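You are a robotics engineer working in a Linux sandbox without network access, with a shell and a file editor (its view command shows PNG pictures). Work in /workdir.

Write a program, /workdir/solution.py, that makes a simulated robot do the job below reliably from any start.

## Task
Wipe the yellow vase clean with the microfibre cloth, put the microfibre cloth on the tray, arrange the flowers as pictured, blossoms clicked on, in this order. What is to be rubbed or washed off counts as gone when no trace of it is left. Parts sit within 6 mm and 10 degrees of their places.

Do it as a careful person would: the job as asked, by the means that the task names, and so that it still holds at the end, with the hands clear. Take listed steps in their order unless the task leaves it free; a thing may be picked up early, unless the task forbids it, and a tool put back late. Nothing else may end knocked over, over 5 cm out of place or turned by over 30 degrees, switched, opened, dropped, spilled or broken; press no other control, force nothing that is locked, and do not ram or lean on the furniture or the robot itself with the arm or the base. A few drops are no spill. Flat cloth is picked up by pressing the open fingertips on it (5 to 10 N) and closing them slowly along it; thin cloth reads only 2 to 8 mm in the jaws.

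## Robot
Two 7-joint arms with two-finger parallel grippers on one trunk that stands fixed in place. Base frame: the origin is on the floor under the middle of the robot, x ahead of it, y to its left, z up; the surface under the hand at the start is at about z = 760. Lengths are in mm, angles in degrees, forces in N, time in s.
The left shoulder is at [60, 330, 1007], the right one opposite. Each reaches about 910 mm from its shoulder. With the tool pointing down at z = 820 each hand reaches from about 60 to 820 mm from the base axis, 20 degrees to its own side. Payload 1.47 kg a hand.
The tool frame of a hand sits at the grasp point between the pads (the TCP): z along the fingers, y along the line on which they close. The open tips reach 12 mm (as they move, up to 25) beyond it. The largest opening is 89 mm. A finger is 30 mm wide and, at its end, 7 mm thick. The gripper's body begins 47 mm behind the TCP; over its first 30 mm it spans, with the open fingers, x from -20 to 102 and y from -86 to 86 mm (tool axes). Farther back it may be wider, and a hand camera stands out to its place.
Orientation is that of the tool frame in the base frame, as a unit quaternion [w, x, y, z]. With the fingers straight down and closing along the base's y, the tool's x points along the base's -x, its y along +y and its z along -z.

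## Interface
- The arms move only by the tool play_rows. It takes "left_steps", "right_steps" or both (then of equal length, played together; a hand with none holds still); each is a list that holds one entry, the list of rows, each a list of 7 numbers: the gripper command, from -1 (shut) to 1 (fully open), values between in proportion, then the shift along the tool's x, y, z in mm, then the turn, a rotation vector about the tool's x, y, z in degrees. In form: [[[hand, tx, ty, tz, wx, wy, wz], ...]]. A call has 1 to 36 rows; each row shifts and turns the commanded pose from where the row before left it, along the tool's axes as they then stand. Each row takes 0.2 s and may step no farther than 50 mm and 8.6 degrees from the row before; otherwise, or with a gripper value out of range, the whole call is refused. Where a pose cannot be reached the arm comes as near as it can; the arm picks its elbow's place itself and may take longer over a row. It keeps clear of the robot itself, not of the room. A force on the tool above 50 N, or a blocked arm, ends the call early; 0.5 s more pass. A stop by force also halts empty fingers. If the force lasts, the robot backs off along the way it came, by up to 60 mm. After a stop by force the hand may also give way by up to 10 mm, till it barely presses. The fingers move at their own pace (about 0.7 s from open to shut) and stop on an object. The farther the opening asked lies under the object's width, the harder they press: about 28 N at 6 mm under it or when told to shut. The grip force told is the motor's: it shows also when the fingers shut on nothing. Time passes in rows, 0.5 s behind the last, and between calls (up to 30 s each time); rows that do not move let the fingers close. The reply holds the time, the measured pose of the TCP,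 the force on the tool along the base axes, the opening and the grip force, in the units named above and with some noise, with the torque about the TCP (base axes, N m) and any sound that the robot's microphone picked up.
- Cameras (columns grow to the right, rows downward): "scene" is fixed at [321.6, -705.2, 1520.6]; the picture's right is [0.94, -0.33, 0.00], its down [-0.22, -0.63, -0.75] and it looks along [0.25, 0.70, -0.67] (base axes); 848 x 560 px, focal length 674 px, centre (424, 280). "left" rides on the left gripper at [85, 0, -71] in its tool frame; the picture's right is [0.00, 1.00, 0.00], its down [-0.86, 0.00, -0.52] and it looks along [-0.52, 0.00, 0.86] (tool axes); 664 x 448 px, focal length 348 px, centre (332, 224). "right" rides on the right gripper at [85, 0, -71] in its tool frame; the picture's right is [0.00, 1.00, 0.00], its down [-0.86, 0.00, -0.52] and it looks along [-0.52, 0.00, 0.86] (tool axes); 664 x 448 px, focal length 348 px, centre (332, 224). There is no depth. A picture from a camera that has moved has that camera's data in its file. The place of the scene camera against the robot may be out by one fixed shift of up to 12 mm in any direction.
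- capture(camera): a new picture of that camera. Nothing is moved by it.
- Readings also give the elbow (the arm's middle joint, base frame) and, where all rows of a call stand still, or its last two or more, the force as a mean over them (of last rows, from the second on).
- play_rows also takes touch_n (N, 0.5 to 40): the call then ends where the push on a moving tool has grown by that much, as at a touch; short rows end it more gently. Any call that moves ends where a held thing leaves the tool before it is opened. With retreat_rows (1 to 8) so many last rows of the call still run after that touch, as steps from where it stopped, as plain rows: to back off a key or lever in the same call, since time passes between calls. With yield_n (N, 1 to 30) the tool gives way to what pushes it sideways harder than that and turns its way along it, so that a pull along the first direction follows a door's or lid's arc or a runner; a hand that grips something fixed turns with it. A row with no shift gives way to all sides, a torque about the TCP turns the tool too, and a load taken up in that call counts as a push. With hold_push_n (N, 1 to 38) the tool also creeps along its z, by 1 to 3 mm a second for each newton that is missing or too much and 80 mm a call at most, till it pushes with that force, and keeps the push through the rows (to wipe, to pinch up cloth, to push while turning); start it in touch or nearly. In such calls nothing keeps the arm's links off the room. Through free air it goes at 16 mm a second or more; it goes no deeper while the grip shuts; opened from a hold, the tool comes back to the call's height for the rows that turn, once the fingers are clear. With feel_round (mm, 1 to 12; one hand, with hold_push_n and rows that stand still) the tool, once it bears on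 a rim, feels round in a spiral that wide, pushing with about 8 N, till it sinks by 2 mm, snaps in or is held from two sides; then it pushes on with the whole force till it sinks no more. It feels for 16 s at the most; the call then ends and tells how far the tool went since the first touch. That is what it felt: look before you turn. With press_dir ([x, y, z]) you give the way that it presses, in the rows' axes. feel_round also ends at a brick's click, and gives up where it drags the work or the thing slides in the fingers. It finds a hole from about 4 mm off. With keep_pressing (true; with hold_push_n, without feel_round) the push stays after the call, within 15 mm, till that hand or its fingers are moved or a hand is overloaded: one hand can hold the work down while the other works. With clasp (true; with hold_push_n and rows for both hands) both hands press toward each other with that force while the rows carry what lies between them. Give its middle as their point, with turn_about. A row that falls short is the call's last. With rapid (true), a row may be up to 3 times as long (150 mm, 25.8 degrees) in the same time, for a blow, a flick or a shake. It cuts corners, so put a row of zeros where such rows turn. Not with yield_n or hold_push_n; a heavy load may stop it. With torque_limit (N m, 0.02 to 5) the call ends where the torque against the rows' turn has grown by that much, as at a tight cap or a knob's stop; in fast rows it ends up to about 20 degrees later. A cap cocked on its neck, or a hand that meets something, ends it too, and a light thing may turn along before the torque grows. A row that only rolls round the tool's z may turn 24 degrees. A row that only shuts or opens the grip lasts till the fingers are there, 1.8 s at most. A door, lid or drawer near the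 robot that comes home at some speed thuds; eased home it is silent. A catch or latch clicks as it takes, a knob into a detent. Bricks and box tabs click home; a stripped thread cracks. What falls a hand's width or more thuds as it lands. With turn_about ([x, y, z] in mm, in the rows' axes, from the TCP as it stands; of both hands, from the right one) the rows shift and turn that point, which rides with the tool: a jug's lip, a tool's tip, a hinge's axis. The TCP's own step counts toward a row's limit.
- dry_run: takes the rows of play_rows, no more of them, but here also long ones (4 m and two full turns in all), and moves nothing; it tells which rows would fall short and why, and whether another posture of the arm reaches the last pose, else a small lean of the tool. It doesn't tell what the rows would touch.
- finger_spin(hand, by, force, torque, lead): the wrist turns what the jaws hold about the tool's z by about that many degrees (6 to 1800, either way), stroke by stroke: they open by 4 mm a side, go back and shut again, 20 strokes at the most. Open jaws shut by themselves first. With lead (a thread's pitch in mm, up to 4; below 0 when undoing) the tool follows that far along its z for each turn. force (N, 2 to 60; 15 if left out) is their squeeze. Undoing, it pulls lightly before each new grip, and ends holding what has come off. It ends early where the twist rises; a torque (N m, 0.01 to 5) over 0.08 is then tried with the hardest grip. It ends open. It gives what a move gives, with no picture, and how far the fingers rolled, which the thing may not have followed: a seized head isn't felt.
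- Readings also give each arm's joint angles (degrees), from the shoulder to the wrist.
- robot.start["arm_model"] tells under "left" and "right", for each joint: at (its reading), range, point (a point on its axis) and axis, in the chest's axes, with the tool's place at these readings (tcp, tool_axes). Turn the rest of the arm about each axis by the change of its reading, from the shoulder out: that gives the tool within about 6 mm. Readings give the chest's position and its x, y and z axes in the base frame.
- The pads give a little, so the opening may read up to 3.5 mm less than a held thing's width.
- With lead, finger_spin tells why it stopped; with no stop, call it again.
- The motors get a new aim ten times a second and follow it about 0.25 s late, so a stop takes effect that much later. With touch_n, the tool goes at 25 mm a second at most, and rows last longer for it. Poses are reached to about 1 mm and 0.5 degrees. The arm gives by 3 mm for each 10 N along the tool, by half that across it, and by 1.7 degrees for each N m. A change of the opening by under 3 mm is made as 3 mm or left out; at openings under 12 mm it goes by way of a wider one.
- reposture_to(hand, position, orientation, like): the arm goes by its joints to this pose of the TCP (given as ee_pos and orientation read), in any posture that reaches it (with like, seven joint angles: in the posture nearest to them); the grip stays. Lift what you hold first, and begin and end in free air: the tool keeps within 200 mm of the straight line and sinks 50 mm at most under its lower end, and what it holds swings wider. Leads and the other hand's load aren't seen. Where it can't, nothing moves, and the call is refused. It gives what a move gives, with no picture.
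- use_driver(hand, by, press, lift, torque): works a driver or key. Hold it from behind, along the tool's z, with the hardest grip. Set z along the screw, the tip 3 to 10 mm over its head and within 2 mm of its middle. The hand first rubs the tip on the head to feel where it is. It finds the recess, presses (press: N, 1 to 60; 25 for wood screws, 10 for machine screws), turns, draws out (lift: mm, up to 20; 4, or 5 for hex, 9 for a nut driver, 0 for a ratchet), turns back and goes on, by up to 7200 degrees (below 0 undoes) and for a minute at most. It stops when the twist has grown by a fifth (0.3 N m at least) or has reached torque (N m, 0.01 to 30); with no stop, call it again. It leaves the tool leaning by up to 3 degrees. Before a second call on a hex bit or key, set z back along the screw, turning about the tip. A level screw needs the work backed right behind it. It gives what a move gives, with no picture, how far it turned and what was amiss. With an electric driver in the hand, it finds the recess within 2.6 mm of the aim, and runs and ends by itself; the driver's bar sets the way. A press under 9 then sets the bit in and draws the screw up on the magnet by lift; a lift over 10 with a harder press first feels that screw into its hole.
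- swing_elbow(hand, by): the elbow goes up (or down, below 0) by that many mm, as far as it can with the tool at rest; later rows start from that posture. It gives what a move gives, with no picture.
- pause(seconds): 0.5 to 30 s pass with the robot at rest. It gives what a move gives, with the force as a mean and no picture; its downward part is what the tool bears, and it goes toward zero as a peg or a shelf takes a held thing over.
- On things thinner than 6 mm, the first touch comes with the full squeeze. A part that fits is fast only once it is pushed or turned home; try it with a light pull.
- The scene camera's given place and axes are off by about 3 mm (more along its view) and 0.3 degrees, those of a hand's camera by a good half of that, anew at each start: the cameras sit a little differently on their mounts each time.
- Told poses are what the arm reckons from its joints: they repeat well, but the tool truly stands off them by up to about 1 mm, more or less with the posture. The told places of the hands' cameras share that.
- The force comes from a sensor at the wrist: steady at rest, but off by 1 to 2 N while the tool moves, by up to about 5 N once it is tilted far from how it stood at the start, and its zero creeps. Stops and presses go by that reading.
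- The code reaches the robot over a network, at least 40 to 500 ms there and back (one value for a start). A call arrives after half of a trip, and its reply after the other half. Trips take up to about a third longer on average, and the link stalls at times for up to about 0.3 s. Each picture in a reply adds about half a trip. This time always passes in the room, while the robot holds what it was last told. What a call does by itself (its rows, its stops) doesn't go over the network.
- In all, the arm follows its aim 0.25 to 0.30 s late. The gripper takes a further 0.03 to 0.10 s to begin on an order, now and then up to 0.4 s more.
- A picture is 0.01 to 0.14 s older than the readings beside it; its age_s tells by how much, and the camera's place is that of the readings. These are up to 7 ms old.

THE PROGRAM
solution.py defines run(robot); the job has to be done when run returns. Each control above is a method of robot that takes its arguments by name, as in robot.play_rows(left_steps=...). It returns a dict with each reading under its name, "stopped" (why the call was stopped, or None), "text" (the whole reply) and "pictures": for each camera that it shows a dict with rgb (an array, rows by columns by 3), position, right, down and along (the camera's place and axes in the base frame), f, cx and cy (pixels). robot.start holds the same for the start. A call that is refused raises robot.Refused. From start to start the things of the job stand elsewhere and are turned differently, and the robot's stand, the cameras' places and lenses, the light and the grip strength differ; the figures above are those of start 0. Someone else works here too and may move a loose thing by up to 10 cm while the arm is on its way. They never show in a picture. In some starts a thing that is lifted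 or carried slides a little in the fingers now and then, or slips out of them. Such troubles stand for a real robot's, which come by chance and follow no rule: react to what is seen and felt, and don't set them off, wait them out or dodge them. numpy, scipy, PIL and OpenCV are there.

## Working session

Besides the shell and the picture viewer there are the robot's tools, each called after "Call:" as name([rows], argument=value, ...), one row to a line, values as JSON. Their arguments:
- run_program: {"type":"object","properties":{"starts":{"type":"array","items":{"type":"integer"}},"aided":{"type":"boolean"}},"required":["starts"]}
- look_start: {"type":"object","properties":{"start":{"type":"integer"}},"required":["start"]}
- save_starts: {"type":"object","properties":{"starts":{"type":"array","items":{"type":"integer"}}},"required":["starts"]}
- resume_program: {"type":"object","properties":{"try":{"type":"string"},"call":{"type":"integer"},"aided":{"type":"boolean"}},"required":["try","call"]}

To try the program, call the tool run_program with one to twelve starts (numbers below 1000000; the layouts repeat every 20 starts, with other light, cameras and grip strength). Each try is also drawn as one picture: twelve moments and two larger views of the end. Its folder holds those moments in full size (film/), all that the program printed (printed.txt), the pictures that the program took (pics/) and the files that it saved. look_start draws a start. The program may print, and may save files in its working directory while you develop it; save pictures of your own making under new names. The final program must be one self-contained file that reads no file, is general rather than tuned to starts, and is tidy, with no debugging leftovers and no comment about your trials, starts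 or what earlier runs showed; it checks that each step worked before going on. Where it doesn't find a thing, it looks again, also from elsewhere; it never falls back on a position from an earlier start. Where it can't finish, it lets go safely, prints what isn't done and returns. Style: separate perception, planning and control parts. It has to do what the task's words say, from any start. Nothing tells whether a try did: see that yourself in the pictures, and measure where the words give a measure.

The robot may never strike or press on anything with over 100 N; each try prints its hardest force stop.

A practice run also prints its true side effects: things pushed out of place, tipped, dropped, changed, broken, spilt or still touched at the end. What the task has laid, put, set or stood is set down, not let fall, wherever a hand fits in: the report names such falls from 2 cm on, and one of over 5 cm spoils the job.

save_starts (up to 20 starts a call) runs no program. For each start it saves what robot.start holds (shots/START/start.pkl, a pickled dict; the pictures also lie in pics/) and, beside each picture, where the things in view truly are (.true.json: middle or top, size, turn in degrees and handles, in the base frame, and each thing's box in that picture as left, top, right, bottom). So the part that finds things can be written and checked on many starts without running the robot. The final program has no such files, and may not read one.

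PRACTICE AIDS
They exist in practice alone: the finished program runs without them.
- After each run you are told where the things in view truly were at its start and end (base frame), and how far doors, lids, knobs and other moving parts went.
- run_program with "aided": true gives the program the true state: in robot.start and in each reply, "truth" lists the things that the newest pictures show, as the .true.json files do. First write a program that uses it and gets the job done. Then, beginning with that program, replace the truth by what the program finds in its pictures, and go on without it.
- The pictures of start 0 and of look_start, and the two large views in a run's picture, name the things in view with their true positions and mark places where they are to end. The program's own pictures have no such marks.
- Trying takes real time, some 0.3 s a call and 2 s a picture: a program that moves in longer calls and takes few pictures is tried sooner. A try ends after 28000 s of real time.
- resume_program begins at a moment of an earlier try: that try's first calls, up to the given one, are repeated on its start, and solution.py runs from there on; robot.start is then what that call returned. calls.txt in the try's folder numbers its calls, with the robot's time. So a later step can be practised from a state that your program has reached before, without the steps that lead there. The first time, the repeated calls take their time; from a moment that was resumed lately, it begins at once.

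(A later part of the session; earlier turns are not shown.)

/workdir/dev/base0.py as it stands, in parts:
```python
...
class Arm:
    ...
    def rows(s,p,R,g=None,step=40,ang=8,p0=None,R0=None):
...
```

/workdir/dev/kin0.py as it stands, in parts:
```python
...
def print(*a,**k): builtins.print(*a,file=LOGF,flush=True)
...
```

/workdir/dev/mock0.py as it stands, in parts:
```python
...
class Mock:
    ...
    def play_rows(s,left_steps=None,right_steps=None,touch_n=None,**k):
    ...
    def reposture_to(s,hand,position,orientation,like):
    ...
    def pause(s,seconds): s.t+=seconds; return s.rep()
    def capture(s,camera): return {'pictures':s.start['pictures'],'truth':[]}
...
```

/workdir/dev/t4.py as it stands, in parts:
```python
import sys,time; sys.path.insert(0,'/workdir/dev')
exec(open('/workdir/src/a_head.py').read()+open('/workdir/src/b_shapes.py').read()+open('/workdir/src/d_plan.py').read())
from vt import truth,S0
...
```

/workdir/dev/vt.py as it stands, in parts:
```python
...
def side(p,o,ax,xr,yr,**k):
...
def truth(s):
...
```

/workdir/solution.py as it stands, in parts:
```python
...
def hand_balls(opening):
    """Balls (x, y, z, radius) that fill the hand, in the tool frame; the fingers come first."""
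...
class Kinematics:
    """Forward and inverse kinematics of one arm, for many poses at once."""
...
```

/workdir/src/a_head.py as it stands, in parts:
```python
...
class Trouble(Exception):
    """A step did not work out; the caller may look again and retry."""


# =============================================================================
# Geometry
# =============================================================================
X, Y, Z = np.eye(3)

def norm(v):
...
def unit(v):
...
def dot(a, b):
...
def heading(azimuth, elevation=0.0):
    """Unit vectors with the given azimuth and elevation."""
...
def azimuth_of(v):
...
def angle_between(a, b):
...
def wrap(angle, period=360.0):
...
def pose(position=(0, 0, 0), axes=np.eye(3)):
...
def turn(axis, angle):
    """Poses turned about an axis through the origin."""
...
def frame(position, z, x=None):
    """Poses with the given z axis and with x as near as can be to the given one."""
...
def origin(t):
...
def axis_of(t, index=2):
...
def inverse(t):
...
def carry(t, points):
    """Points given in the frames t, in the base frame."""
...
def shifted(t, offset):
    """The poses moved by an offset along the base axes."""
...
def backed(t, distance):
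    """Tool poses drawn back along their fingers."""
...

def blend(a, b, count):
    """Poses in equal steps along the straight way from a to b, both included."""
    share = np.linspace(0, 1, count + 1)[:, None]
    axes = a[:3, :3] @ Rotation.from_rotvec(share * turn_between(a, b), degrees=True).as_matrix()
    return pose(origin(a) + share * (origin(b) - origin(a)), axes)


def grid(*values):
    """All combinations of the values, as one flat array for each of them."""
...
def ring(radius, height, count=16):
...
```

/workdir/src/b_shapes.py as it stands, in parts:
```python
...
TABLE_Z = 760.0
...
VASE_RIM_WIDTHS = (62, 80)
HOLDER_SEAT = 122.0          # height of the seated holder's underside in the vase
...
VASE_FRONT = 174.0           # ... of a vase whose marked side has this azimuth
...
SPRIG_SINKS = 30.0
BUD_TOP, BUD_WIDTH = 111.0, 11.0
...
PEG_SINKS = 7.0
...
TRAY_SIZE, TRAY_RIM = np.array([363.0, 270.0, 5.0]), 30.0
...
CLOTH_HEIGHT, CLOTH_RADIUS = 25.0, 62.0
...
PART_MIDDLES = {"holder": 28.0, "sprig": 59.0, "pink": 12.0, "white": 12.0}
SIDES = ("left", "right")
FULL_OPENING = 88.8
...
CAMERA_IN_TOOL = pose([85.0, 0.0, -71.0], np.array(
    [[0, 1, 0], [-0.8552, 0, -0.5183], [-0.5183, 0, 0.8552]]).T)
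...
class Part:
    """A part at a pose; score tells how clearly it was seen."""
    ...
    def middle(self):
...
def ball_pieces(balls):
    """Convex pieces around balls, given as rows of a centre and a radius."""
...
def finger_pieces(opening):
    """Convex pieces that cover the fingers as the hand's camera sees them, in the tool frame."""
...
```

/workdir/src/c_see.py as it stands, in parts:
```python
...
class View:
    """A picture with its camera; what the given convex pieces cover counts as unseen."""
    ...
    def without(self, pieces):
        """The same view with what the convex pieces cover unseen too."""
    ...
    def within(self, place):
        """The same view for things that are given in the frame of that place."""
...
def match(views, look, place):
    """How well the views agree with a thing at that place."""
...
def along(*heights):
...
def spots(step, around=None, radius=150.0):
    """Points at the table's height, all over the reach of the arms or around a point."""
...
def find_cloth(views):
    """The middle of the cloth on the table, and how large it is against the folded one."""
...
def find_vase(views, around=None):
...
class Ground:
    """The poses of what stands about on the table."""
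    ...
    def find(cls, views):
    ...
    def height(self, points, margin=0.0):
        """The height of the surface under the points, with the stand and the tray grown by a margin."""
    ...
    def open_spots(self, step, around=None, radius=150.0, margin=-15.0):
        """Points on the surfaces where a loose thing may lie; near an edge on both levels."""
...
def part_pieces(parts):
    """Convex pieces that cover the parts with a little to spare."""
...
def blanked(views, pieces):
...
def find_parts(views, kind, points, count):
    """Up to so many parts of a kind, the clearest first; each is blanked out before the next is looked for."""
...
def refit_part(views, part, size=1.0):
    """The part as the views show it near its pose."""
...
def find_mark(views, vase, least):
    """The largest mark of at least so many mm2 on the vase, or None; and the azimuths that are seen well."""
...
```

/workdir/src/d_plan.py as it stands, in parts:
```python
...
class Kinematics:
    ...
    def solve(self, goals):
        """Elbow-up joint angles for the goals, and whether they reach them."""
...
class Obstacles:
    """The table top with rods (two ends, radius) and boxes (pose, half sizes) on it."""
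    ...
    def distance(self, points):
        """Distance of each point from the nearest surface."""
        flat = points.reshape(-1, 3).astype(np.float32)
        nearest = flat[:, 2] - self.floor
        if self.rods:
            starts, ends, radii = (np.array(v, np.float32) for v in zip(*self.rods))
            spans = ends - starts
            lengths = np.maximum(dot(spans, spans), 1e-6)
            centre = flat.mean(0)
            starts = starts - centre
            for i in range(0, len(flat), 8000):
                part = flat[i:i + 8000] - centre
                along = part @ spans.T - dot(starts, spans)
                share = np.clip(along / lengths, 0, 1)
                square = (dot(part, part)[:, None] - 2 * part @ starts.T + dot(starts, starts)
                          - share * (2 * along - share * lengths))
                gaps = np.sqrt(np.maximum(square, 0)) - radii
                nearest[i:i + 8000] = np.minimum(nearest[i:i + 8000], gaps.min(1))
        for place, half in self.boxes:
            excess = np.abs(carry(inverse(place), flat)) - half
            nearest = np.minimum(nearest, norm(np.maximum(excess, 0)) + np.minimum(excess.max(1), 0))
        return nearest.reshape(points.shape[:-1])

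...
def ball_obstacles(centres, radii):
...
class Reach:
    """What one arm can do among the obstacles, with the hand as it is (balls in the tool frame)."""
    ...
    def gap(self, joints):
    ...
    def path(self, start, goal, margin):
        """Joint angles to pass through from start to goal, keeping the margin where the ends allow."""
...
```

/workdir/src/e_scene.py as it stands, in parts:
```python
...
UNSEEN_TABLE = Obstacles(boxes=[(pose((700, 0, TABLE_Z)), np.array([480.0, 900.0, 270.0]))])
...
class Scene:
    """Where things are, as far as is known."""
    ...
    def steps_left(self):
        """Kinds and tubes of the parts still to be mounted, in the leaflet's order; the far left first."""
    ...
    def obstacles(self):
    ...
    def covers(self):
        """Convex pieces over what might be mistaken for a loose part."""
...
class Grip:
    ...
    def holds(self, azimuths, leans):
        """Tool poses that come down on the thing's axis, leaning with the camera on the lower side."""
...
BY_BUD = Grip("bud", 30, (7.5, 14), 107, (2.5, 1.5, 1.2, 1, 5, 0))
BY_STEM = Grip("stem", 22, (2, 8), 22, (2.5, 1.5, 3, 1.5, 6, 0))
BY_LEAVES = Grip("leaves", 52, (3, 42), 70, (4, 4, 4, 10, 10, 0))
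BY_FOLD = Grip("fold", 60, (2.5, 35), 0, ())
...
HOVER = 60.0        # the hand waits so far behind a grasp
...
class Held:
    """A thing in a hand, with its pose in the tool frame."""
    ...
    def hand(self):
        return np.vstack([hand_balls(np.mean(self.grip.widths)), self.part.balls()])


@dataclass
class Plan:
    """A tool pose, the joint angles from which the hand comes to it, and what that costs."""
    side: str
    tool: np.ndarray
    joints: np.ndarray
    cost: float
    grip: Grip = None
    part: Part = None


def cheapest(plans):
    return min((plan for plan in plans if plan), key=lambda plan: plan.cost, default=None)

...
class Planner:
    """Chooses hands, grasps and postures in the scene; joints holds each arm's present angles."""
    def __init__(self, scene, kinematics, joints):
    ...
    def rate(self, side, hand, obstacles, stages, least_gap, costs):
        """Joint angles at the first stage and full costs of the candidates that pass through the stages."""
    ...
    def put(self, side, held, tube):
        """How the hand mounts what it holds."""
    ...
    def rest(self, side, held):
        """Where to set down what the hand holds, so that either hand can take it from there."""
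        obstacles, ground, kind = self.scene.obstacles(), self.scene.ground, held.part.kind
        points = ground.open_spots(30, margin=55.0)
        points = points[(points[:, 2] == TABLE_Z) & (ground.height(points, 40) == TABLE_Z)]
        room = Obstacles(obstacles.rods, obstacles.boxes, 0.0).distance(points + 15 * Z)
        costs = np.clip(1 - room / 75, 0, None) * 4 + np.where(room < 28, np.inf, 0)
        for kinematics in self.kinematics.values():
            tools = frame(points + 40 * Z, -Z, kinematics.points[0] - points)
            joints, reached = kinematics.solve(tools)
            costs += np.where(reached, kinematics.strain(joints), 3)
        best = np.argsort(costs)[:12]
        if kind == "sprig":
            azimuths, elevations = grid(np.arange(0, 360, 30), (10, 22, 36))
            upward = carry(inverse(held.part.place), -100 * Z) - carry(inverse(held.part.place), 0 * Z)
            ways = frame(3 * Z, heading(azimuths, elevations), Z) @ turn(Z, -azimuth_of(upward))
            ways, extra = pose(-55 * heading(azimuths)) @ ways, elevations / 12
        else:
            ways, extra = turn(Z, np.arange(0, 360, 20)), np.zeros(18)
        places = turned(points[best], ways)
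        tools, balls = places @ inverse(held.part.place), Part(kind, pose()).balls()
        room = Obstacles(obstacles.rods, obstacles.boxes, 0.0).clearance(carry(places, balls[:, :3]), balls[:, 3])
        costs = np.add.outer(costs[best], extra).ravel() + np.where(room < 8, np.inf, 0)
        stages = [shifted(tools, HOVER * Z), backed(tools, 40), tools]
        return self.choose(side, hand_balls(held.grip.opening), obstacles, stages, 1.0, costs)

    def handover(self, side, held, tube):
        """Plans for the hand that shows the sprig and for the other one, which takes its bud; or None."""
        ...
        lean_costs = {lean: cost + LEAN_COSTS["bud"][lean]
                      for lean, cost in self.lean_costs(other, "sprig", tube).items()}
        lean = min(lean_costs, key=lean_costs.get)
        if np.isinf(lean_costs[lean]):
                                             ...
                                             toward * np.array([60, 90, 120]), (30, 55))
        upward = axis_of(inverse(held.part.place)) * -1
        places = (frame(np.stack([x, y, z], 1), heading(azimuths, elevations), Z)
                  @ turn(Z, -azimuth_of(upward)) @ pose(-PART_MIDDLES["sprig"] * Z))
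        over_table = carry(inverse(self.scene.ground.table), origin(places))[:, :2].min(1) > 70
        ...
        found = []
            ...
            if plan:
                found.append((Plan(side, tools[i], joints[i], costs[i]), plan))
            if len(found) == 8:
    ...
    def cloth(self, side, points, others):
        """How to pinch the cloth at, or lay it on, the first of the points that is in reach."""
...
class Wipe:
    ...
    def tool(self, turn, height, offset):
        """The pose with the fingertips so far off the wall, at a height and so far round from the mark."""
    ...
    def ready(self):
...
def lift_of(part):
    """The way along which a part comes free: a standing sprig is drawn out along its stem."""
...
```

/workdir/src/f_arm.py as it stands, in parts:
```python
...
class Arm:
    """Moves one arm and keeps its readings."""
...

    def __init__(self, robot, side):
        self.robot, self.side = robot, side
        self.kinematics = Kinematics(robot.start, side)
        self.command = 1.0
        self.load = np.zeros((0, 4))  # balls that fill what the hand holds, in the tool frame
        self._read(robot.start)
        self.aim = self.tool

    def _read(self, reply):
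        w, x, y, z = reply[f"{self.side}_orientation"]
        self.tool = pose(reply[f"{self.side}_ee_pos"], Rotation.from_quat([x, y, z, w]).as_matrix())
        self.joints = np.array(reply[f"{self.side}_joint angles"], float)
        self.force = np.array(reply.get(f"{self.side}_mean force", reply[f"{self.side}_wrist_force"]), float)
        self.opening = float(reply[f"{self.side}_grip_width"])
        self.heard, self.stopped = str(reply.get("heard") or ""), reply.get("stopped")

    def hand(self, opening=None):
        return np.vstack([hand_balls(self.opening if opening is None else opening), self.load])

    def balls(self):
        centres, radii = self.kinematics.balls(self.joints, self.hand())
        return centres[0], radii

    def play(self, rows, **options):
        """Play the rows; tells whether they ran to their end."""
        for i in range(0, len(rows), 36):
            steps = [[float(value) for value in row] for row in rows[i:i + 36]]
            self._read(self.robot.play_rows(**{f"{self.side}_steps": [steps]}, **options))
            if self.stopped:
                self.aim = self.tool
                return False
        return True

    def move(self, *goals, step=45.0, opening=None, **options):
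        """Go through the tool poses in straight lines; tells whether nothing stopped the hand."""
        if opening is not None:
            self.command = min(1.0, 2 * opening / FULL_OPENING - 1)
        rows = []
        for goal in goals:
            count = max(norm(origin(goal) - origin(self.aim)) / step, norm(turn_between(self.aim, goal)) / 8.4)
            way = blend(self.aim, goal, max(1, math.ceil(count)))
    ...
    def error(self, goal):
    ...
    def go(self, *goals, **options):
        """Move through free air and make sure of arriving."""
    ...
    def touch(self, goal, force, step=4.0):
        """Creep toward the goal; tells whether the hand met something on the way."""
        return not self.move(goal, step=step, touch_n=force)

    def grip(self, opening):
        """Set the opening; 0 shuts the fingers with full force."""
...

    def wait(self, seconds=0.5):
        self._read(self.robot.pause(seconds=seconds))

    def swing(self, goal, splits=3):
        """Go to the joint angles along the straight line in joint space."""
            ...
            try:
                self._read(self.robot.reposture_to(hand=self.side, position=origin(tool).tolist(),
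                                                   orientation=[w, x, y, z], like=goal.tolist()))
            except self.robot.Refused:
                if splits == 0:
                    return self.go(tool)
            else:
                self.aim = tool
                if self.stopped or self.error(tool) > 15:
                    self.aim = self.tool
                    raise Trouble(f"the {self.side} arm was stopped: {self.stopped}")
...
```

```bash
cd /workdir/src && python - <<'E'
s=open('e_scene.py').read()
s=s.replace('''        return np.vstack([hand_balls(np.mean(self.grip.widths)), self.part.balls()])
''','''        return np.vstack([hand_balls(np.mean(self.grip.widths)), self.part.balls()])

    def hand_up(self):
        """The turn about the part's axis that brings the hand to the part's x side."""
        return turn(Z, -azimuth_of((0.3, 0, -1) @ self.part.place[:3, :3]))
''')
s=s.replace('''            upward = carry(inverse(held.part.place), -100 * Z) - carry(inverse(held.part.place), 0 * Z)
            ways = frame(3 * Z, heading(azimuths, elevations), Z) @ turn(Z, -azimuth_of(upward))
            ways, extra = pose(-55 * heading(azimuths)) @ ways, elevations / 12
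''','''            ways = frame(3 * Z - 55 * heading(azimuths), heading(azimuths, elevations), Z) @ held.hand_up()
            extra = elevations / 12
''')
s=s.replace('''        upward = axis_of(inverse(held.part.place)) * -1
''','')
s=s.replace('''                  @ turn(Z, -azimuth_of(upward)) @ pose(-PART_MIDDLES["sprig"] * Z))''','''                  @ held.hand_up() @ pose(-PART_MIDDLES["sprig"] * Z))''')
open('e_scene.py','w').write(s)

s=open('f_arm.py').read()
i=s.index('    GIVE'); j=s.index('    def move(')
s=s[:i]+'''    def __init__(self, robot, side):
        self.robot, self.side = robot, side
        self.kinematics = Kinematics(robot.start, side)
        self.partner, self.held, self.parked = None, None, False
        self.command = 1.0
        self._read(robot.start)
        self.aim = self.refuge = self.tool  # the commanded pose, and the last one in free air

    def _read(self, reply):
        w, x, y, z = reply[f"{self.side}_orientation"]
        self.tool = pose(reply[f"{self.side}_ee_pos"], Rotation.from_quat([x, y, z, w]).as_matrix())
        self.joints = np.array(reply[f"{self.side}_joint angles"], float)
        self.opening = float(reply[f"{self.side}_grip_width"])
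        self.heard, self.stopped = str(reply.get("heard") or ""), reply.get("stopped")
        if self.stopped:  # after a stop, the rows of both hands go on from where they stand
            self.aim, self.partner.aim = self.tool, self.partner.tool
        if self.held and self.opening < self.held.grip.widths[0]:
            kind, self.held = self.held.part.kind, None
            raise Lost(f"the {kind} has slipped out of the {self.side} hand")

    def hand(self):
        return self.held.hand() if self.held else hand_balls(self.opening)

    def balls(self):
        centres, radii = self.kinematics.balls(self.joints, self.hand())
        return centres[0], radii

    def load(self):
        """The held part where it is now."""
        return Part(self.held.part.kind, self.tool @ self.held.part.place)

    def play(self, rows, **options):
        """Play the rows; tells whether they ran to their end."""
        for i in range(0, len(rows), 36):
            steps = [[float(value) for value in row] for row in rows[i:i + 36]]
            self._read(self.robot.play_rows(**{f"{self.side}_steps": [steps]}, **options))
            if self.stopped:
                return False
        return True

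'''+s[j:]
s=s.replace('''    def wait(self, seconds=0.5):
        self._read(self.robot.pause(seconds=seconds))
''','''    def seize(self, part, grip):
        """Shut the fingers on the part and make sure that they hold something of its width."""
        if not grip.widths[0] <= self.grip(0) <= grip.widths[1]:
            width = self.opening
            self.grip(grip.opening)
            raise Trouble(f"the {self.side} hand shut to {width:.1f} mm on the {part.kind}'s {grip.name}")
        self.held = Held(Part(part.kind, inverse(self.tool) @ part.place), grip)

    def release(self):
        """Open the fingers; gives the part where it was let go."""
        part, opening, self.held = self.load(), self.held.grip.opening, None
        self.grip(opening)
        return part

    def press(self, force, direction, rows=3):
        """Push with that force in a direction of the base frame."""
        self.play([[self.command, 0, 0, 0, 0, 0, 0]] * rows, hold_push_n=force,
                  press_dir=(unit(direction) @ self.tool[:3, :3]).tolist())
        self.aim = self.tool
''')
s=s.replace('''            try:
                self._read(self.robot.reposture_to(hand=self.side, position=origin(tool).tolist(),
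                                                   orientation=[w, x, y, z], like=goal.tolist()))
            except self.robot.Refused:
                if splits == 0:
                    return self.go(tool)
            else:
                self.aim = tool
                if self.stopped''','''            try:
                reply = self.robot.reposture_to(hand=self.side, position=origin(tool).tolist(),
                                                orientation=[w, x, y, z], like=goal.tolist())
            except self.robot.Refused:
                if splits == 0:
                    return self.go(tool)
            else:
                self.aim = self.refuge = tool
                self._read(reply)
                if self.stopped''')
s=s.replace('''                    self.aim = self.tool
                    raise Trouble(f"the {self.side} arm was''','''                    self.aim = self.refuge = self.tool
                    raise Trouble(f"the {self.side} arm was''')
open('f_arm.py','w').write(s)
s=open('a_head.py').read()
s=s.replace('''retry."""

''','''retry."""


class Lost(Trouble):
    """A thing is not where it was thought to be, so the table has to be looked over again."""

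''',1)
open('a_head.py','w').write(s)
E
grep -n "hold_push\|resync" /workdir/runs/010_start16/solution.py | head -20; sed -n 60,100p /workdir/runs/010_start16/log.txt | cut -c1-200; grep -n "def run" -A60 /workdir/runs/010_start16/solution.py | grep -n -i "push\|snap" 
```

```text
47:        if rep['stopped'] or kw.get('hold_push_n'): s.sync()
48:        elif np.linalg.norm(s.p-p)>2.5 and np.linalg.norm(rep[s.side+'_wrist_force'])<3: print('   resync',(s.p-p).round(1)); s.sync()
153:    rep=r.play([[-1,0,0,0,0,0,0]]*5,hold_push_n=20,feel_round=6); tell(rep,'right'); print(rep['text'][-500:]); r.sync()
164:            rep=r.play([[-1,0,0,0,0,0,0]]*6,hold_push_n=f); tell(rep,'right'); print(f,r.p[2]-z0,rep['text'][-200:])
5 -8.400000000000091 lbow: [182.9, -209.9, 1250.1]
right joints allow a turn about the tool's z of: [20.0, -350.0]
chest position: [-0.0, 0.1, 1007.0]
chest axes: [[1.0, 0.0, 0.0001], [0.0, 1.0, 0.0], [-0.0001, 0.0, 1.0]]
   >> {'ee_pos': [431.0, 136.3, 1051.1], 'wrist_force': [-0.2, -0.1, 10.3], 'grip_width': 32.8, 'gripper_force': 21.0} {'time_s': 116.5}
10 -8.800000000000182 lbow: [181.9, -211.0, 1250.9]
right joints allow a turn about the tool's z of: [20.0, -350.0]
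chest position: [-0.0, 0.1, 1007.0]
chest axes: [[1.0, 0.0, 0.0001], [0.0, 1.0, 0.0], [-0.0001, 0.0, 1.0]]
   >> {'ee_pos': [430.5, 136.5, 1050.0], 'wrist_force': [0.1, 0.3, 14.5], 'grip_width': 32.8, 'gripper_force': 21.1} {'time_s': 118.4, 'heard': 'snap'}
15 -9.900000000000091 0, 1251.9]
right joints allow a turn about the tool's z of: [20.0, -350.0]
chest position: [-0.1, 0.1, 1007.0]
chest axes: [[1.0, 0.0, 0.0002], [0.0, 1.0, 0.0001], [-0.0002, -0.0001, 1.0]]
heard: snap
   >> {'ee_pos': [430.7, 137.8, 1049.7], 'wrist_force': [-0.2, 0.9, 20.1], 'grip_width': 32.8, 'gripper_force': 22.0} {'time_s': 120.2}
20 -10.200000000000045 180.1, -213.1, 1253.0]
right joints allow a turn about the tool's z of: [20.0, -360.0]
chest position: [-0.2, 0.0, 1007.0]
chest axes: [[1.0, 0.0, 0.0003], [0.0, 1.0, 0.0001], [-0.0003, -0.0001, 1.0]]
   >> {'ee_pos': [430.3, 138.2, 1041.7], 'wrist_force': [-0.2, 1.3, 20.0], 'grip_width': 32.8, 'gripper_force': 21.2} {'time_s': 122.1}
25 -18.200000000000045 178.8, -213.9, 1254.1]
right joints allow a turn about the tool's z of: [20.0, -360.0]
chest position: [-0.2, 0.0, 1007.0]
chest axes: [[1.0, 0.0, 0.0003], [0.0, 1.0, 0.0001], [-0.0003, -0.0001, 1.0]]
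   >> {'ee_pos': [429.7, 137.0, 1017.4], 'wrist_force': [-2.5, 0.1, 12.8], 'grip_width': 30.4, 'gripper_force': 10.1} {'time_s': 124.8}
30 -42.500000000000114 179.8, -215.0, 1253.9]
right joints allow a turn about the tool's z of: [20.0, -360.0]
chest position: [-0.0, 0.0, 1007.0]
chest axes: [[1.0, 0.0, 0.0001], [0.0, 1.0, 0.0001], [-0.0001, -0.0001, 1.0]]
   T [('sprig', [432.0, 135.0, 967.0], -69.0, 3), ('white', [430.0, 140.0, 1029.0], 96.0, 3)] [ 429.7  137.  1017.4]
right grip 0.12485939257592804 51.2 0.1
   resync [ 0.9 -1.  -9.9]
right go [ 429.3  137.8 1077.7] err 10.0 0.7 F [-0.1, 0.1, -0.5] w 50.4 t 127.7 q [40.0, 26.0, 17.2, 66.9, -7.6, 87.7, 158.7]
   T [('sprig', [433.0, 134.0, 985.0], -75.0, 9), ('white', [424.0, 139.0, 1047.0], 91.0, 9)] [ 430.2  136.8 1067.8]
6:153-    rep=r.play([[-1,0,0,0,0,0,0]]*5,hold_push_n=20,feel_round=6); tell(rep,'right'); print(rep['text'][-500:]); r.sync()
17:164-            rep=r.play([[-1,0,0,0,0,0,0]]*6,hold_push_n=f); tell(rep,'right'); print(f,r.p[2]-z0,rep['text'][-200:])
```

```bash
cd /workdir/src && python - <<'E'
s=open('f_arm.py').read()
s=s.replace('''        return not self.move(goal, step=step, touch_n=force)
''','''        start = self.aim
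        if self.move(goal, step=step, touch_n=force):
            return False
        way = unit(origin(goal) - origin(start))
        self.aim = pose(origin(start) + way * dot(way, origin(self.tool) - origin(start)), goal[:3, :3])
        return True
''')
open('f_arm.py','w').write(s)
E
cat > g_cell.py <<'E'
# =============================================================================
# Control: both arms in the scene
# =============================================================================
# Where each hand's camera stands for a survey, and the spot of the table that it looks at.
SURVEY = {"left": [((400, 300), (350, 280)), ((640, 260), (670, 270)), ((620, 40), (620, 40)), ((380, 60), (310, 60))],
          "right": [((340, -120), (280, -120)), ((580, -130), (580, -130)), ((570, -340), (570, -340)),
                    ((340, -340), (290, -370))]}
SURVEY_HEIGHT = 1200.0
PARKS = {"left": (290, 430, 1130), "right": (290, -430, 1130)}


class Cell:
    """Gets the arms about the table and keeps the scene up to date."""

    def __init__(self, robot):
        self.robot, self.scene, self.surveys = robot, None, 0
        self.arms = {side: Arm(robot, side) for side in SIDES}
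        self.arms["left"].partner, self.arms["right"].partner = self.arms["right"], self.arms["left"]

    def planner(self):
        return Planner(self.scene, {side: arm.kinematics for side, arm in self.arms.items()},
                       {side: arm.joints for side, arm in self.arms.items()})

    def reach(self, arm):
        things = self.scene.obstacles() if self.scene else UNSEEN_TABLE
        return Reach(arm.kinematics, arm.hand(), things + ball_obstacles(*arm.partner.balls()))

    def travel(self, arm, joints):
        arm.parked = False
        for stop in self.reach(arm).path(arm.joints, joints, 25):
            arm.swing(stop)

    def park(self, arm):
        if not arm.parked:
            self.travel(arm, arm.kinematics.solve(frame(PARKS[arm.side], -Z, X)[None])[0][0])
            arm.parked = True

    def call(self, side):
        """The arm of that side, with the other one out of its way."""
        self.park(self.arms[side].partner)
        return self.arms[side]

    def look(self, arm, target=None):
        """A view from the hand, without its fingers and without the other arm where that is before the target."""
        picture = self.robot.capture(camera=arm.side)["pictures"][arm.side]
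        centres, radii = arm.partner.balls()
        depths = (centres - picture["position"]) @ picture["along"]
        limit = np.inf if target is None else (target - picture["position"]) @ picture["along"]
        balls = np.column_stack([centres, radii])[(depths > radii) & (depths < limit)]
        return View(picture, [carry(arm.tool, piece) for piece in finger_pieces(arm.opening)] + ball_pieces(balls))

    def peek(self, arm, target, spread, centred=False):
        """Views of the target from either side of where the hand waits, each with its tool pose."""
        reach, here, seen = self.reach(arm), arm.aim, []
        least = min(12.0, reach.gap(arm.joints)[0] - 1)
        ahead = (carry(inverse(here), target)[0] - 5) * centred
        for way in (1, -1):
            sideways, back, along_x = grid(way * np.array([spread, 0.6 * spread]), (0, 25, 60), (ahead, ahead / 2, 0))
            tools = here @ pose(np.stack([along_x, sideways, -back], 1))
            stages = [shifted(here, share * (origin(tools) - origin(here))) for share in (0.35, 0.7, 1)]
            feasible = np.isfinite(reach.rate(stages, least, arm.joints)[2])
            if feasible.any():
                arm.go(*[here] * bool(seen), tools[feasible.argmax()])
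                seen.append((self.look(arm, target), arm.tool))
        arm.go(here)
        seen.append((self.look(arm, target), arm.tool))
        return seen

    def regard(self, target, azimuth, elevation=55.0, distance=230.0):
        """A view of the target from about that direction, with the hand that gets there best; or None."""
        plan = cheapest(self.planner().view(side, arm.hand(), target, azimuth, elevation, distance)
                        for side, arm in self.arms.items())
        if plan is None:
            return None
        arm = self.call(plan.side)
        self.travel(arm, plan.joints)
        return self.look(arm, target)

    def overview(self):
        """Views of the whole table from above; each time from somewhere else."""
        shift, views = 55 * heading(130.0 * self.surveys) * (self.surveys > 0), []
        self.surveys += 1
        for side, stations in SURVEY.items():
            arm = self.call(side)
            for station, spot in stations:
                position = shift + (*station, SURVEY_HEIGHT)
                ahead = unit((position - arm.kinematics.points[0]) * (1, 1, 0)) + X
                sight = np.array([*spot, TABLE_Z]) + shift - position
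                tools = shifted(frame(position, sight, np.cross(sight, ahead)) @ inverse(CAMERA_IN_TOOL), along(0, 40))
                joints, _, strain = self.reach(arm).rate([tools], 20)
                if np.isfinite(strain).any():
                    self.travel(arm, joints[np.isfinite(strain).argmax()])
                    views.append(self.look(arm))
        return views

    def survey(self):
        """Look over the table and find all that is not mounted yet."""
        views = self.overview()
        scene = self.scene or Scene(Ground.find(views), None)
        if scene.holder is None:
            scene.vase, score = find_vase(views)
            if score < FAINT:
                raise Trouble("the vase is not seen")
        else:
            self._follow_posy(views)
        scene.cloth, scene.loose, self.scene = find_cloth(views)[0], [], scene
        views, kinds = blanked(views, scene.covers()), [kind for kind, _ in scene.steps_left()]
        for kind in dict.fromkeys(kinds):
            found = find_parts(views, kind, scene.ground.open_spots(4), kinds.count(kind) + (kind != "holder"))
            scene.loose += found
            views = blanked(views, part_pieces(found[:kinds.count(kind)]))

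    def _follow_posy(self, views):
        """Find the vase by the holder that sits in it."""
        scene = self.scene
        found = find_parts(views, "holder", spots(4, origin(scene.vase), 130) + HOLDER_SEAT * Z, 1)
        shift = (origin(found[0].place) - origin(scene.holder)) * (1, 1, 0) if found else np.zeros(3)
        if norm(shift) > 8 and found[0].score > CLEAR:
            scene.vase, scene.holder = shifted(scene.vase, shift), shifted(scene.holder, shift)

    def relocate(self, views, part):
        """Find the loose part anew in close views, at its place or nearby."""
        scene = self.scene
        others = [other for other in scene.loose if other is not part and other.score > CLEAR
                  and norm(other.middle() - part.middle()) > 15]
        views = blanked(views, scene.covers() + part_pieces(others))
        found = [refit_part(views, part)]
        for radius in (24, 132):
            found += find_parts(views, part.kind, scene.ground.open_spots(3, part.middle(), radius), 1)
            best = max(found, key=lambda candidate: candidate.score)
            if best.score > CLEAR:
                part.place, part.score = best.place, best.score
                return views
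        scene.loose.remove(part)
        raise (Lost if part.score > CLEAR else Trouble)(f"the {part.kind} is not where it was seen")

    def recover(self):
        """After a trouble, draw the hands back to where they last were in free air."""
        for arm in self.arms.values():
            if arm.error(arm.refuge) > 5:
                arm.aim = arm.tool
                arm.move(arm.refuge, step=20, opening=None if arm.held else max(arm.opening, 30))


E
cat > h_job.py <<'E'
# =============================================================================
# Control: wiping the vase
# =============================================================================
class Wiper:
    """Wipes the vase with one hand while the other one holds it, and lays the cloth on the tray."""

    MARK, TRACE = 40.0, 5.0  # mm2 of stain that count as a mark, and as a trace of one

    def __init__(self, cell):
        self.cell, self.clean, self.cloth_away = cell, False, False
        self.keeper, self.resting = None, None  # the hand on the vase, and its pose for letting go

    def advance(self):
        if not self.clean:
            mark = self.inspect()
            try:
                self.clean = mark is None or self.wipe(mark)
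            finally:
                self.tidy_up()
        self.check_cloth()

    def inspect(self):
        """Look at the vase from one side after the other till a mark shows; gives that mark."""
        cell, scene, views, azimuth = self.cell, self.cell.scene, [], 180.0
        for turn_by in (0, 55, -55, 115, -115, 180):
            view = cell.regard(origin(scene.vase) + 75 * Z, 180.0 + turn_by)
            if view is None:
                continue
            views.append(view)
            place, score = find_vase(views, origin(scene.vase))
            if score < FAINT:
                raise Lost("the vase is not where it was seen")
            scene.vase = place
            mark, seen = find_mark(views, place, self.MARK)
            if mark and len(views) > 1 and all(
                    np.abs(wrap(seen - mark.azimuth - way * (mark.sweep + 10))).min() < 2 for way in (1, -1)):
                return mark
        return find_mark(views, scene.vase, self.MARK)[0]

    def wipe(self, mark):
        """Rub the mark off; tells whether no trace of it is left."""
        cell = self.cell
        hold, start, wipe = cell.planner().wipe(mark)
        turning = wrap(wipe.facing - mark.azimuth)
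        self.hold_vase(hold, turning, np.clip(wrap(VASE_FRONT - mark.azimuth), -20, 20))
        wipe.foot, hand = origin(cell.scene.vase), cell.arms[start.side]
        self.pinch_cloth(hand)
        cell.travel(hand, start.joints)
        hand.go(wipe.ready(), wipe.tool(0, mark.height, 38))
        if not hand.touch(wipe.tool(0, mark.height, 0), 3, step=5):
            raise Trouble("the cloth does not meet the vase")
        offset = dot(origin(hand.tool) - origin(wipe.tool(0, mark.height, 0)), heading(wipe.facing, 15))
        for depth in (3, 6, 9):
            strokes = wipe.strokes((-1, 0, 1), offset - depth) + wipe.strokes((0.5, 1.5, -0.5, -1.5, 0), offset - depth - 2)
            if not hand.move(*strokes, wipe.tool(0, mark.height, offset + 20), wipe.ready()):
                raise Trouble(f"the wiping hand was stopped: {hand.stopped}")
            left, seen = find_mark([cell.look(self.keeper, wipe.foot + 75 * Z)], cell.scene.vase, self.TRACE)
            if np.abs(wrap(seen - wipe.facing)).min(initial=180) > 5:
                raise Trouble("the wiped spot is not seen")
            if left is None or abs(wrap(left.azimuth - wipe.facing)) > mark.sweep + 12:
                return True
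            hand.move(wipe.tool(0, mark.height, offset + 10))
        raise Trouble("a trace of the mark is left")

    def hold_vase(self, plan, turning, turning_back):
        """Take the vase by its rim and turn it on the table."""
        cell, scene = self.cell, self.cell.scene
        arm = cell.call(plan.side)
        arm.grip(FULL_OPENING)
        cell.travel(arm, plan.joints)
        views = [view for view, _ in cell.peek(arm, origin(scene.vase) + 100 * Z, 45)]
        place, score = fit(views, VASE_LOOK, scene.vase, (3, 3, 0, 0, 0, 0))
        if min(score, 1.5 * match(views[-1:], VASE_LOOK, place)) < FAINT:
            raise Lost("the vase is not where it was seen")
        tool, scene.vase = shifted(plan.tool, origin(place) - origin(scene.vase)), place
        arm.go(backed(tool, 25))
        if arm.touch(tool, 5, step=5):
            raise Lost("the hand meets the vase too soon")
        if not VASE_RIM_WIDTHS[0] < arm.grip(0) < VASE_RIM_WIDTHS[1]:
            arm.grip(FULL_OPENING)
            raise Lost("the vase's rim is not in the fingers")
        self.keeper = arm
        self.resting = [tool @ turn(-Z, angle) for angle in np.linspace(turning, turning_back, 4)]
        arm.go(*(tool @ turn(-Z, angle) for angle in np.linspace(0, turning, 4)[1:]))
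        arm.refuge = arm.aim

    def pinch_cloth(self, arm):
        cell, scene = self.cell, self.cell.scene
        arm.grip(BY_FOLD.opening)
        for _ in range(5):
            if scene.cloth is None:
                break
            toward = unit((arm.kinematics.points[0] - scene.cloth) * (1, 1, 0))
            points = scene.cloth + np.outer((0, 12, 24), toward) + (scene.ground.height(scene.cloth) - TABLE_Z) * Z
            plan = cell.planner().cloth(arm.side, points, ball_obstacles(*arm.partner.balls()))
            if plan is None:
                raise Trouble("the cloth is out of reach")
            cell.travel(arm, plan.joints)
            before, scene.cloth = scene.cloth, find_cloth([cell.look(arm, scene.cloth)])[0]
            if scene.cloth is None or norm(scene.cloth - before) > 12:
                continue
            arm.go(shifted(plan.tool, 22 * Z))
            if arm.touch(shifted(plan.tool, -16 * Z), 4, step=5):
                commands = [*(2 * np.linspace(52, 4, 7) / FULL_OPENING - 1), -1]
                arm.play([[command, 0, 0, 0, 0, 0, 0] for command in commands], hold_push_n=7)
                arm.command, arm.aim = -1.0, arm.tool
                arm.go(arm.refuge)
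                if BY_FOLD.widths[0] < arm.opening < BY_FOLD.widths[1]:
                    arm.held, scene.cloth = Held(Part("cloth", pose(30 * Z)), BY_FOLD), None
                    return
            arm.go(arm.refuge, opening=BY_FOLD.opening)
        raise Lost("the cloth is not picked up")

    def lay_cloth(self, arm):
        cell, scene = self.cell, self.cell.scene
        points = carry(scene.ground.tray, np.array([(-15, 0, 5), (-30, 15, 5), (-50, 30, 5), (-75, 45, 5)], float))
        plan = cell.planner().cloth(arm.side, points, ball_obstacles(*arm.partner.balls()))
        if plan is None:
            raise Trouble("the tray is out of reach")
        cell.travel(arm, plan.joints)
        arm.go(shifted(plan.tool, 22 * Z), step=30)
        arm.touch(shifted(plan.tool, -5 * Z), 3, step=5)
        scene.cloth = origin(arm.release().place) * (1, 1, 0) + TABLE_Z * Z
        arm.go(arm.refuge)

    def tidy_up(self):
        """Lay the cloth on the tray, turn the vase back and let go of it."""
        try:
            self.cell.recover()
            for arm in self.cell.arms.values():
                if arm.held:
                    self.lay_cloth(arm)
                    self.cell.park(arm)
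        finally:
            if self.keeper:
                arm, self.keeper = self.keeper, None
                arm.move(*self.resting)
                arm.grip(FULL_OPENING)
                arm.refuge = backed(arm.aim, HOVER)
                arm.go(arm.refuge)

    def check_cloth(self):
        """Make sure that the cloth lies on the tray, and fetch it if it does not."""
        cell, scene = self.cell, self.cell.scene
        view = cell.regard(origin(scene.ground.tray), 170, 65, 330)
        scene.cloth = find_cloth([view])[0] if view else scene.cloth
        if scene.cloth is None:
            raise Lost("the cloth is not seen")
        self.cloth_away = (np.abs(carry(inverse(scene.ground.tray), scene.cloth))[:2]
                           < TRAY_SIZE[:2] / 2 - CLOTH_RADIUS).all()
        if not self.cloth_away:
            plan = cheapest(cell.planner().cloth(side, scene.cloth[None], Obstacles()) for side in SIDES)
            if plan is None:
                raise Trouble("the cloth is out of reach")
            self.pinch_cloth(cell.call(plan.side))
            self.lay_cloth(cell.arms[plan.side])


# =============================================================================
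# Control: building the posy
# =============================================================================
def probe_offsets(seat, step):
    """Sideways offsets to try one after the other when a peg misses its hole."""
    return np.vstack([np.zeros(3), ring(step, 0, 6), ring(1.8 * step, 0, 12)[1::2]]) @ seat[:3, :3].T


class Florist:
    """Mounts the holder, the sprigs and the blossoms."""

    def __init__(self, cell):
        self.cell = cell

    def advance(self, kind, tube):
        """Do the next thing that brings a part of that kind to its tube."""
        cell = self.cell
        arm = next((arm for arm in cell.arms.values() if arm.held), None)
        if arm is None:
            return self.pick(kind, tube)
        if arm.held.part.kind == kind and arm.held.grip in (BY_STEM, BY_LEAVES):
            plans = cell.planner().handover(arm.side, arm.held, tube)
            if plans:
                return self.hand_over(arm, *plans)
        elif arm.held.part.kind == kind:
            plan = cell.planner().put(arm.side, arm.held, tube)
            if plan:
                cell.travel(cell.call(arm.side), plan.joints)
                return {"holder": self.seat, "sprig": self.plant}.get(kind, self.click)(arm, plan, tube)
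        return self.set_down(arm)

    def pick(self, kind, tube):
        cell, scene = self.cell, self.cell.scene
        parts = [part for part in scene.loose if part.kind == kind]
        first = cell.planner().pick(parts, tube) if parts else None
        if first is None:
            raise Lost(f"no {kind} part is seen within reach")
        arm, part = cell.call(first.side), first.part
        arm.grip(first.grip.opening)
        cell.travel(arm, first.joints)
        views = cell.relocate([view for view, _ in cell.peek(arm, part.middle(), 45, centred=True)], part)
        plan = cell.planner().pick([part], tube)
        if plan is None or plan.side != arm.side or arm.error(backed(plan.tool, HOVER)) > 80:
            return
        if plan.grip is not first.grip:
            arm.grip(plan.grip.opening)
        cell.travel(arm, plan.joints)
        look = PART_LOOKS[kind]
        if match([cell.look(arm, part.middle())], look, part.place) < 0.4 * match(views[-1:], look, part.place):
            return
        self.close_in(arm, plan.tool)
        arm.seize(part, plan.grip)
        scene.loose.remove(part)
        arm.refuge = shifted(arm.aim, lift_of(part))
        arm.go(arm.refuge, step=20)
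        self.gauge(arm, [(cell.look(arm), arm.tool)])

    @staticmethod
    def close_in(arm, tool):
        """Bring the open fingers around a part."""
        arm.go(backed(tool, 24))
        if arm.touch(tool, 4, step=5):
            if dot(origin(tool) - origin(arm.tool), axis_of(tool)) > 3:
                raise Trouble(f"the {arm.side} fingers meet something on their way")
            arm.move(backed(arm.aim, 1))

    @staticmethod
    def gauge(arm, seen):
        """Measure how the part sits in the fingers, from views with their tool poses."""
        held, views = arm.held, [view.within(tool) for view, tool in seen]
        look = RAISED_LOOKS[held.part.kind]
        place, score = fit(views, look, held.part.place, held.grip.slack, held.grip.height, Y)
        if score < CLEAR:
            wide = fit(views, look, place, np.multiply(held.grip.slack, 3), held.grip.height, Y,
                       widths=(10, 8, 6, 5, 4, 3, 2, 2, 1.5, 1, 1))
            place, score = wide if wide[1] > score + 0.08 else (place, score)
        held.part.place, held.part.score = place, score

    def hand_over(self, giver, showing, taking):
        """Pass the sprig to the other hand, which takes it by the bud."""
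        cell, taker = self.cell, giver.partner
        cell.park(taker)
        cell.travel(giver, showing.joints)
        taker.grip(BY_BUD.opening)
        cell.travel(taker, taking.joints)
        sprig = giver.load()
        views = [view for view, _ in cell.peek(taker, carry(sprig.place, BUD_TOP * Z), 40)]
        spread = np.add(giver.held.grip.slack, (2, 2, 1, 1, 0, 0))
        sprig.place, score = fit(views, RAISED_LOOKS["sprig"], sprig.place, spread, giver.held.grip.height,
                                 axis_of(giver.tool, 1), widths=(8, 6, 4, 3, 2, 2, 1.5, 1.5, 1, 1))
        giver.held.part.place = inverse(giver.tool) @ sprig.place
        if score < FAINT:
            cell.park(taker)
            self.set_down(giver)
            raise Trouble("the sprig is not made out in the hand")
        lean = np.clip(taking.lean, 0, 20)
        self.close_in(taker, nearest(sprig.place @ BY_BUD.holds(np.arange(360.0), lean), taking.tool))
        taker.seize(sprig, BY_BUD)
        giver.release()
        giver.go(backed(giver.aim, HOVER))
        taker.refuge, giver.refuge = taker.aim, giver.aim
        cell.park(giver)
        self.gauge(taker, [(cell.look(taker), taker.tool)])

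    def set_down(self, arm):
        """Set what the hand holds on a free spot of the table."""
        cell = self.cell
        plan = cell.planner().rest(arm.side, arm.held)
        if plan is None:
            raise Trouble(f"there is no room to set the {arm.held.part.kind} down")
        cell.travel(cell.call(arm.side), plan.joints)
        arm.go(shifted(plan.tool, 12 * Z))
        arm.touch(shifted(plan.tool, -6 * Z), 2.5, step=3)
        cell.scene.loose.append(arm.release())
        arm.go(backed(arm.aim, 40), arm.refuge)

    def aim_at(self, arm, plan, tube):
        """The tool pose, turned about as planned, that mounts the part as it now sits; and that seat."""
        place = arm.held.part.place
        seats = self.cell.scene.seats(arm.held.part.kind, tube)
        if arm.held.part.kind != "holder":
            seats = seats[0] @ turn(Z, np.arange(360.0))
        tool = nearest(seats @ inverse(place), plan.tool)
        return tool, tool @ place

    def seat(self, arm, plan, tube):
        """Set the holder into the vase."""
        cell, scene = self.cell, self.cell.scene
        seen = cell.peek(arm, origin(scene.vase) + 100 * Z, 55)
        self.gauge(arm, seen)
        views = [view.without(part_pieces([Part("holder", tool @ arm.held.part.place)])) for view, tool in seen]
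        place, score = fit(views, VASE_LOOK, scene.vase, (3, 3, 0, 0, 0, 0))
        if score < FAINT:
            place, score = find_vase(views, origin(scene.vase))
            if score < FAINT:
                self.set_down(arm)
                raise Lost("the vase is not where it was seen")
            scene.vase = place
            raise Trouble("the vase has moved")
        scene.vase = place
        tool, seat = self.aim_at(arm, plan, tube)
        arm.go(shifted(tool, 32 * Z))
        arm.touch(shifted(tool, -5 * Z), 4)
        if dot(origin(arm.tool) - origin(tool), Z) > 5:
            raise Trouble("the holder catches on the vase's rim")
        holder = arm.release()
        arm.go(backed(arm.aim, HOVER))
        holder = refit_part([view for view, _ in cell.peek(arm, holder.middle(), 40)], holder)
        if holder.score < FAINT:
            raise Lost("the holder is not seen in the vase")
        if norm(origin(holder.place) - origin(seat)) > 6 or angle_between(axis_of(holder.place), Z) > 7:
            scene.loose.append(holder)
            raise Trouble("the holder does not sit straight")
        scene.holder = frame(origin(holder.place), Z, axis_of(holder.place, 0))

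    def follow_holder(self, seen, arm):
        """Measure where the holder is now, in views with their tool poses."""
        scene = self.cell.scene
        flowers = part_pieces(scene.flowers())
        views = [view.without(flowers + (part_pieces([Part(arm.held.part.kind, tool @ arm.held.part.place)])
                                         if arm.held else [])) for view, tool in seen]
        place, score = fit(views, HOLDER_LOOK, scene.holder, (2.5, 2.5, 1, 0, 0, 3), 25)
        if score < FAINT:
            if arm.held:
                self.set_down(arm)
            raise Lost("the holder is not where it was seen")
        scene.vase = shifted(scene.vase, (origin(place) - origin(scene.holder)) * (1, 1, 0))
        scene.holder = place

    def plant(self, arm, plan, tube):
        """Stick the sprig's stem into its tube."""
        cell, scene, seen = self.cell, self.cell.scene, []
        for rise in (SPRIG_SINKS + 14, SPRIG_SINKS + 6):
            seen.append((cell.look(arm), arm.tool))
            self.gauge(arm, seen[-1:])
            self.follow_holder(seen, arm)
            tool, seat = self.aim_at(arm, plan, tube)
            arm.go(shifted(tool, rise * axis_of(seat)))
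        out = axis_of(seat)
        for offset in probe_offsets(seat, 2.6)[:7]:
            arm.go(shifted(tool, offset + (SPRIG_SINKS + 6) * out))
            arm.touch(shifted(tool, offset - 3 * out), 3, step=3)
            short = dot(origin(arm.tool) - origin(tool), out)
            if short < SPRIG_SINKS - 10:
                break
            arm.move(shifted(tool, offset + (SPRIG_SINKS + 6) * out))
        else:
            raise Trouble("the stem does not find its tube")
        if short > 4:
            arm.touch(shifted(tool, offset - 3 * out), 5, step=3)
        sprig = arm.release()
        arm.refuge = backed(arm.aim, 50)
        arm.go(arm.refuge)
        scene.sprigs[tube] = inverse(scene.holder) @ scene.seats("sprig", tube)[0]
        if self.follow_sprig([view for view, _ in cell.peek(arm, sprig.middle(), 35)], tube) < FAINT:
            del scene.sprigs[tube]
            raise Lost("the sprig is not seen in its tube")

    def follow_sprig(self, views, tube):
        """Measure where the bud of a planted sprig is now; gives how clearly it shows."""
        scene = self.cell.scene
        place, score = fit(views, BUD_LOOK, scene.sprig(tube).place, (0, 0, 1.5, 2, 2, 0), SPRIG_SINKS / 2,
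                           widths=(5, 4, 3, 2, 2, 1.5, 1, 1, 1, 1))
        if score >= FAINT:
            scene.sprigs[tube] = inverse(scene.holder) @ place
        return score

    def click(self, arm, plan, tube):
        """Press the blossom onto the peg of its sprig."""
        cell, scene = self.cell, self.cell.scene
        seen = cell.peek(arm, carry(scene.sprig(tube).place, BUD_TOP * Z), 35)
        for rise in (PEG_SINKS + 9, PEG_SINKS + 4):
            self.gauge(arm, seen[-3:])
            views = [view.without(part_pieces([Part(arm.held.part.kind, tool @ arm.held.part.place)]))
                     for view, tool in seen]
            if self.follow_sprig(views, tube) < FAINT:
                self.set_down(arm)
                raise Lost("the bud is not where it was seen")
            tool, seat = self.aim_at(arm, plan, tube)
            arm.go(shifted(tool, rise * axis_of(seat)))
            seen.append((cell.look(arm), arm.tool))
        out = axis_of(seat)
        for offset in probe_offsets(seat, 1.6):
            arm.go(shifted(tool, offset + (PEG_SINKS + 4) * out))
            arm.touch(shifted(tool, offset - 4 * out), 2, step=2)
            if dot(origin(arm.tool) - origin(tool), out) < PEG_SINKS / 2:
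                break
            arm.move(shifted(tool, offset + (PEG_SINKS + 4) * out))
        else:
            raise Trouble("the blossom does not find its peg")
        # Aimed at the vase's belly, the push tips neither the holder nor the vase.
        push = origin(scene.vase) + 55 * Z - origin(seat)
        for force in (15, 18):
            arm.press(force, push)
            if "snap" in arm.heard:
                break
        else:
            raise Trouble("the blossom does not click")
        blossom = arm.release()
        scene.blossoms[tube] = pose(BUD_TOP * Z) @ turn(Z, azimuth_of(axis_of(inverse(scene.sprig(tube).place) @ blossom.place, 0)))
        arm.refuge = backed(arm.aim, 50)
        arm.go(arm.refuge)


# =============================================================================
# Control: the job
# =============================================================================
def persist(cell, finished, advance, rounds, troubles):
    """Call advance till the step is finished, recovering from troubles; tells whether it got finished."""
    lost = False
    for _ in range(rounds):
        if finished() or troubles < 0:
            break
        try:
            cell.recover()
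            if lost or cell.scene is None:
                lost = False
                cell.survey()
            advance()
        except Trouble as trouble:
            print(f"Trouble: {trouble}.")
            lost, troubles = isinstance(trouble, Lost), troubles - 1
    return finished()


def run(robot):
    cell = Cell(robot)
    wiper, florist = Wiper(cell), Florist(cell)
    if persist(cell, lambda: wiper.cloth_away, wiper.advance, 8, 5):
        while cell.scene.steps_left():
            step = cell.scene.steps_left()[0]
            if not persist(cell, lambda: step not in cell.scene.steps_left(), lambda: florist.advance(*step), 30, 7):
                break
    for arm in cell.arms.values():
        cell.park(arm)
E
python - <<'E'
s=open('/workdir/src/a_head.py').read()
s=s.replace('''def blend(a, b, count):''','''def nearest(poses, reference):
    """The pose of the stack that is turned least from the reference."""
    return poses[np.sum(poses[:, :3, :3] * reference[:3, :3], axis=(1, 2)).argmax()]


def blend(a, b, count):''')
open('/workdir/src/a_head.py','w').write(s)
s=open('/workdir/src/d_plan.py').read()
s=s.replace('nearest = flat','least = flat').replace('nearest[i:i + 8000] = np.minimum(nearest[','least[i:i + 8000] = np.minimum(least[').replace('nearest = np.minimum(nearest,','least = np.minimum(least,').replace('return nearest.reshape','return least.reshape')
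open('/workdir/src/d_plan.py','w').write(s)
s=open('/workdir/src/e_scene.py').read()
s=s.replace('''    part: Part = None


def cheapest''','''    part: Part = None
    lean: float = 0.0


def cheapest''')
s=s.replace("found.append((Plan(side, tools[i], joints[i], costs[i]), plan))","found.append((Plan(side, tools[i], joints[i], costs[i]), replace(plan, lean=lean)))")
open('/workdir/src/e_scene.py','w').write(s)
s=open('/workdir/src/h_job.py').read()
s=s.replace('''        lean = np.clip(taking.lean, 0, 20)
''','').replace("np.arange(360.0), lean)","np.arange(360.0), taking.lean)").replace('''[], 180.0
        for turn_by''','''[]
        for turn_by''').replace("cell, scene, views, azimuth =","cell, scene, views =")
open('/workdir/src/h_job.py','w').write(s)
E
cd /workdir/dev; python - <<'E'
from vt import *
for s in (2,5,1,6,9,14):
    print(s,[(x['name'][:5],x['centre'],x['yaw'],x['tilt']) for x in truth(s) if any(k in x['name'] for k in('sprig','blossom','holder')) and (x['tilt'] not in (0,79,80,81) )])
E
```

```text
2 [('sprig', [318.0, 85.0, 776.0], 131.0, 82), ('sprig', [398.0, -182.0, 777.0], -136.0, 88), ('sprig', [554.0, 173.0, 788.0], 66.0, 109), ('sprig', [424.0, -179.0, 791.0], -78.0, 114), ('white', [297.0, 2.0, 769.0], -91.0, 69), ('pink ', [269.0, 58.0, 769.0], -128.0, 69)]
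5 [('sprig', [523.0, -67.0, 831.0], 108.0, 8), ('sprig', [463.0, -156.0, 777.0], 57.0, 87)]
1 [('stem ', [458.0, -224.0, 794.0], -99.0, 18), ('sprig', [650.0, -123.0, 788.0], 174.0, 64), ('sprig', [631.0, -228.0, 774.0], -41.0, 78), ('sprig', [414.0, 61.0, 782.0], 89.0, 109), ('pink ', [559.0, 33.0, 771.0], 58.0, 68)]
6 [('stem ', [414.0, -319.0, 794.0], -12.0, 22), ('sprig', [623.0, -201.0, 783.0], 105.0, 109), ('sprig', [578.0, -281.0, 781.0], -91.0, 76)]
9 [('sprig', [560.0, -51.0, 776.0], -21.0, 77), ('white', [360.0, -267.0, 769.0], 14.0, 69)]
14 [('sprig', [472.0, -168.0, 831.0], -12.0, 7)]
```

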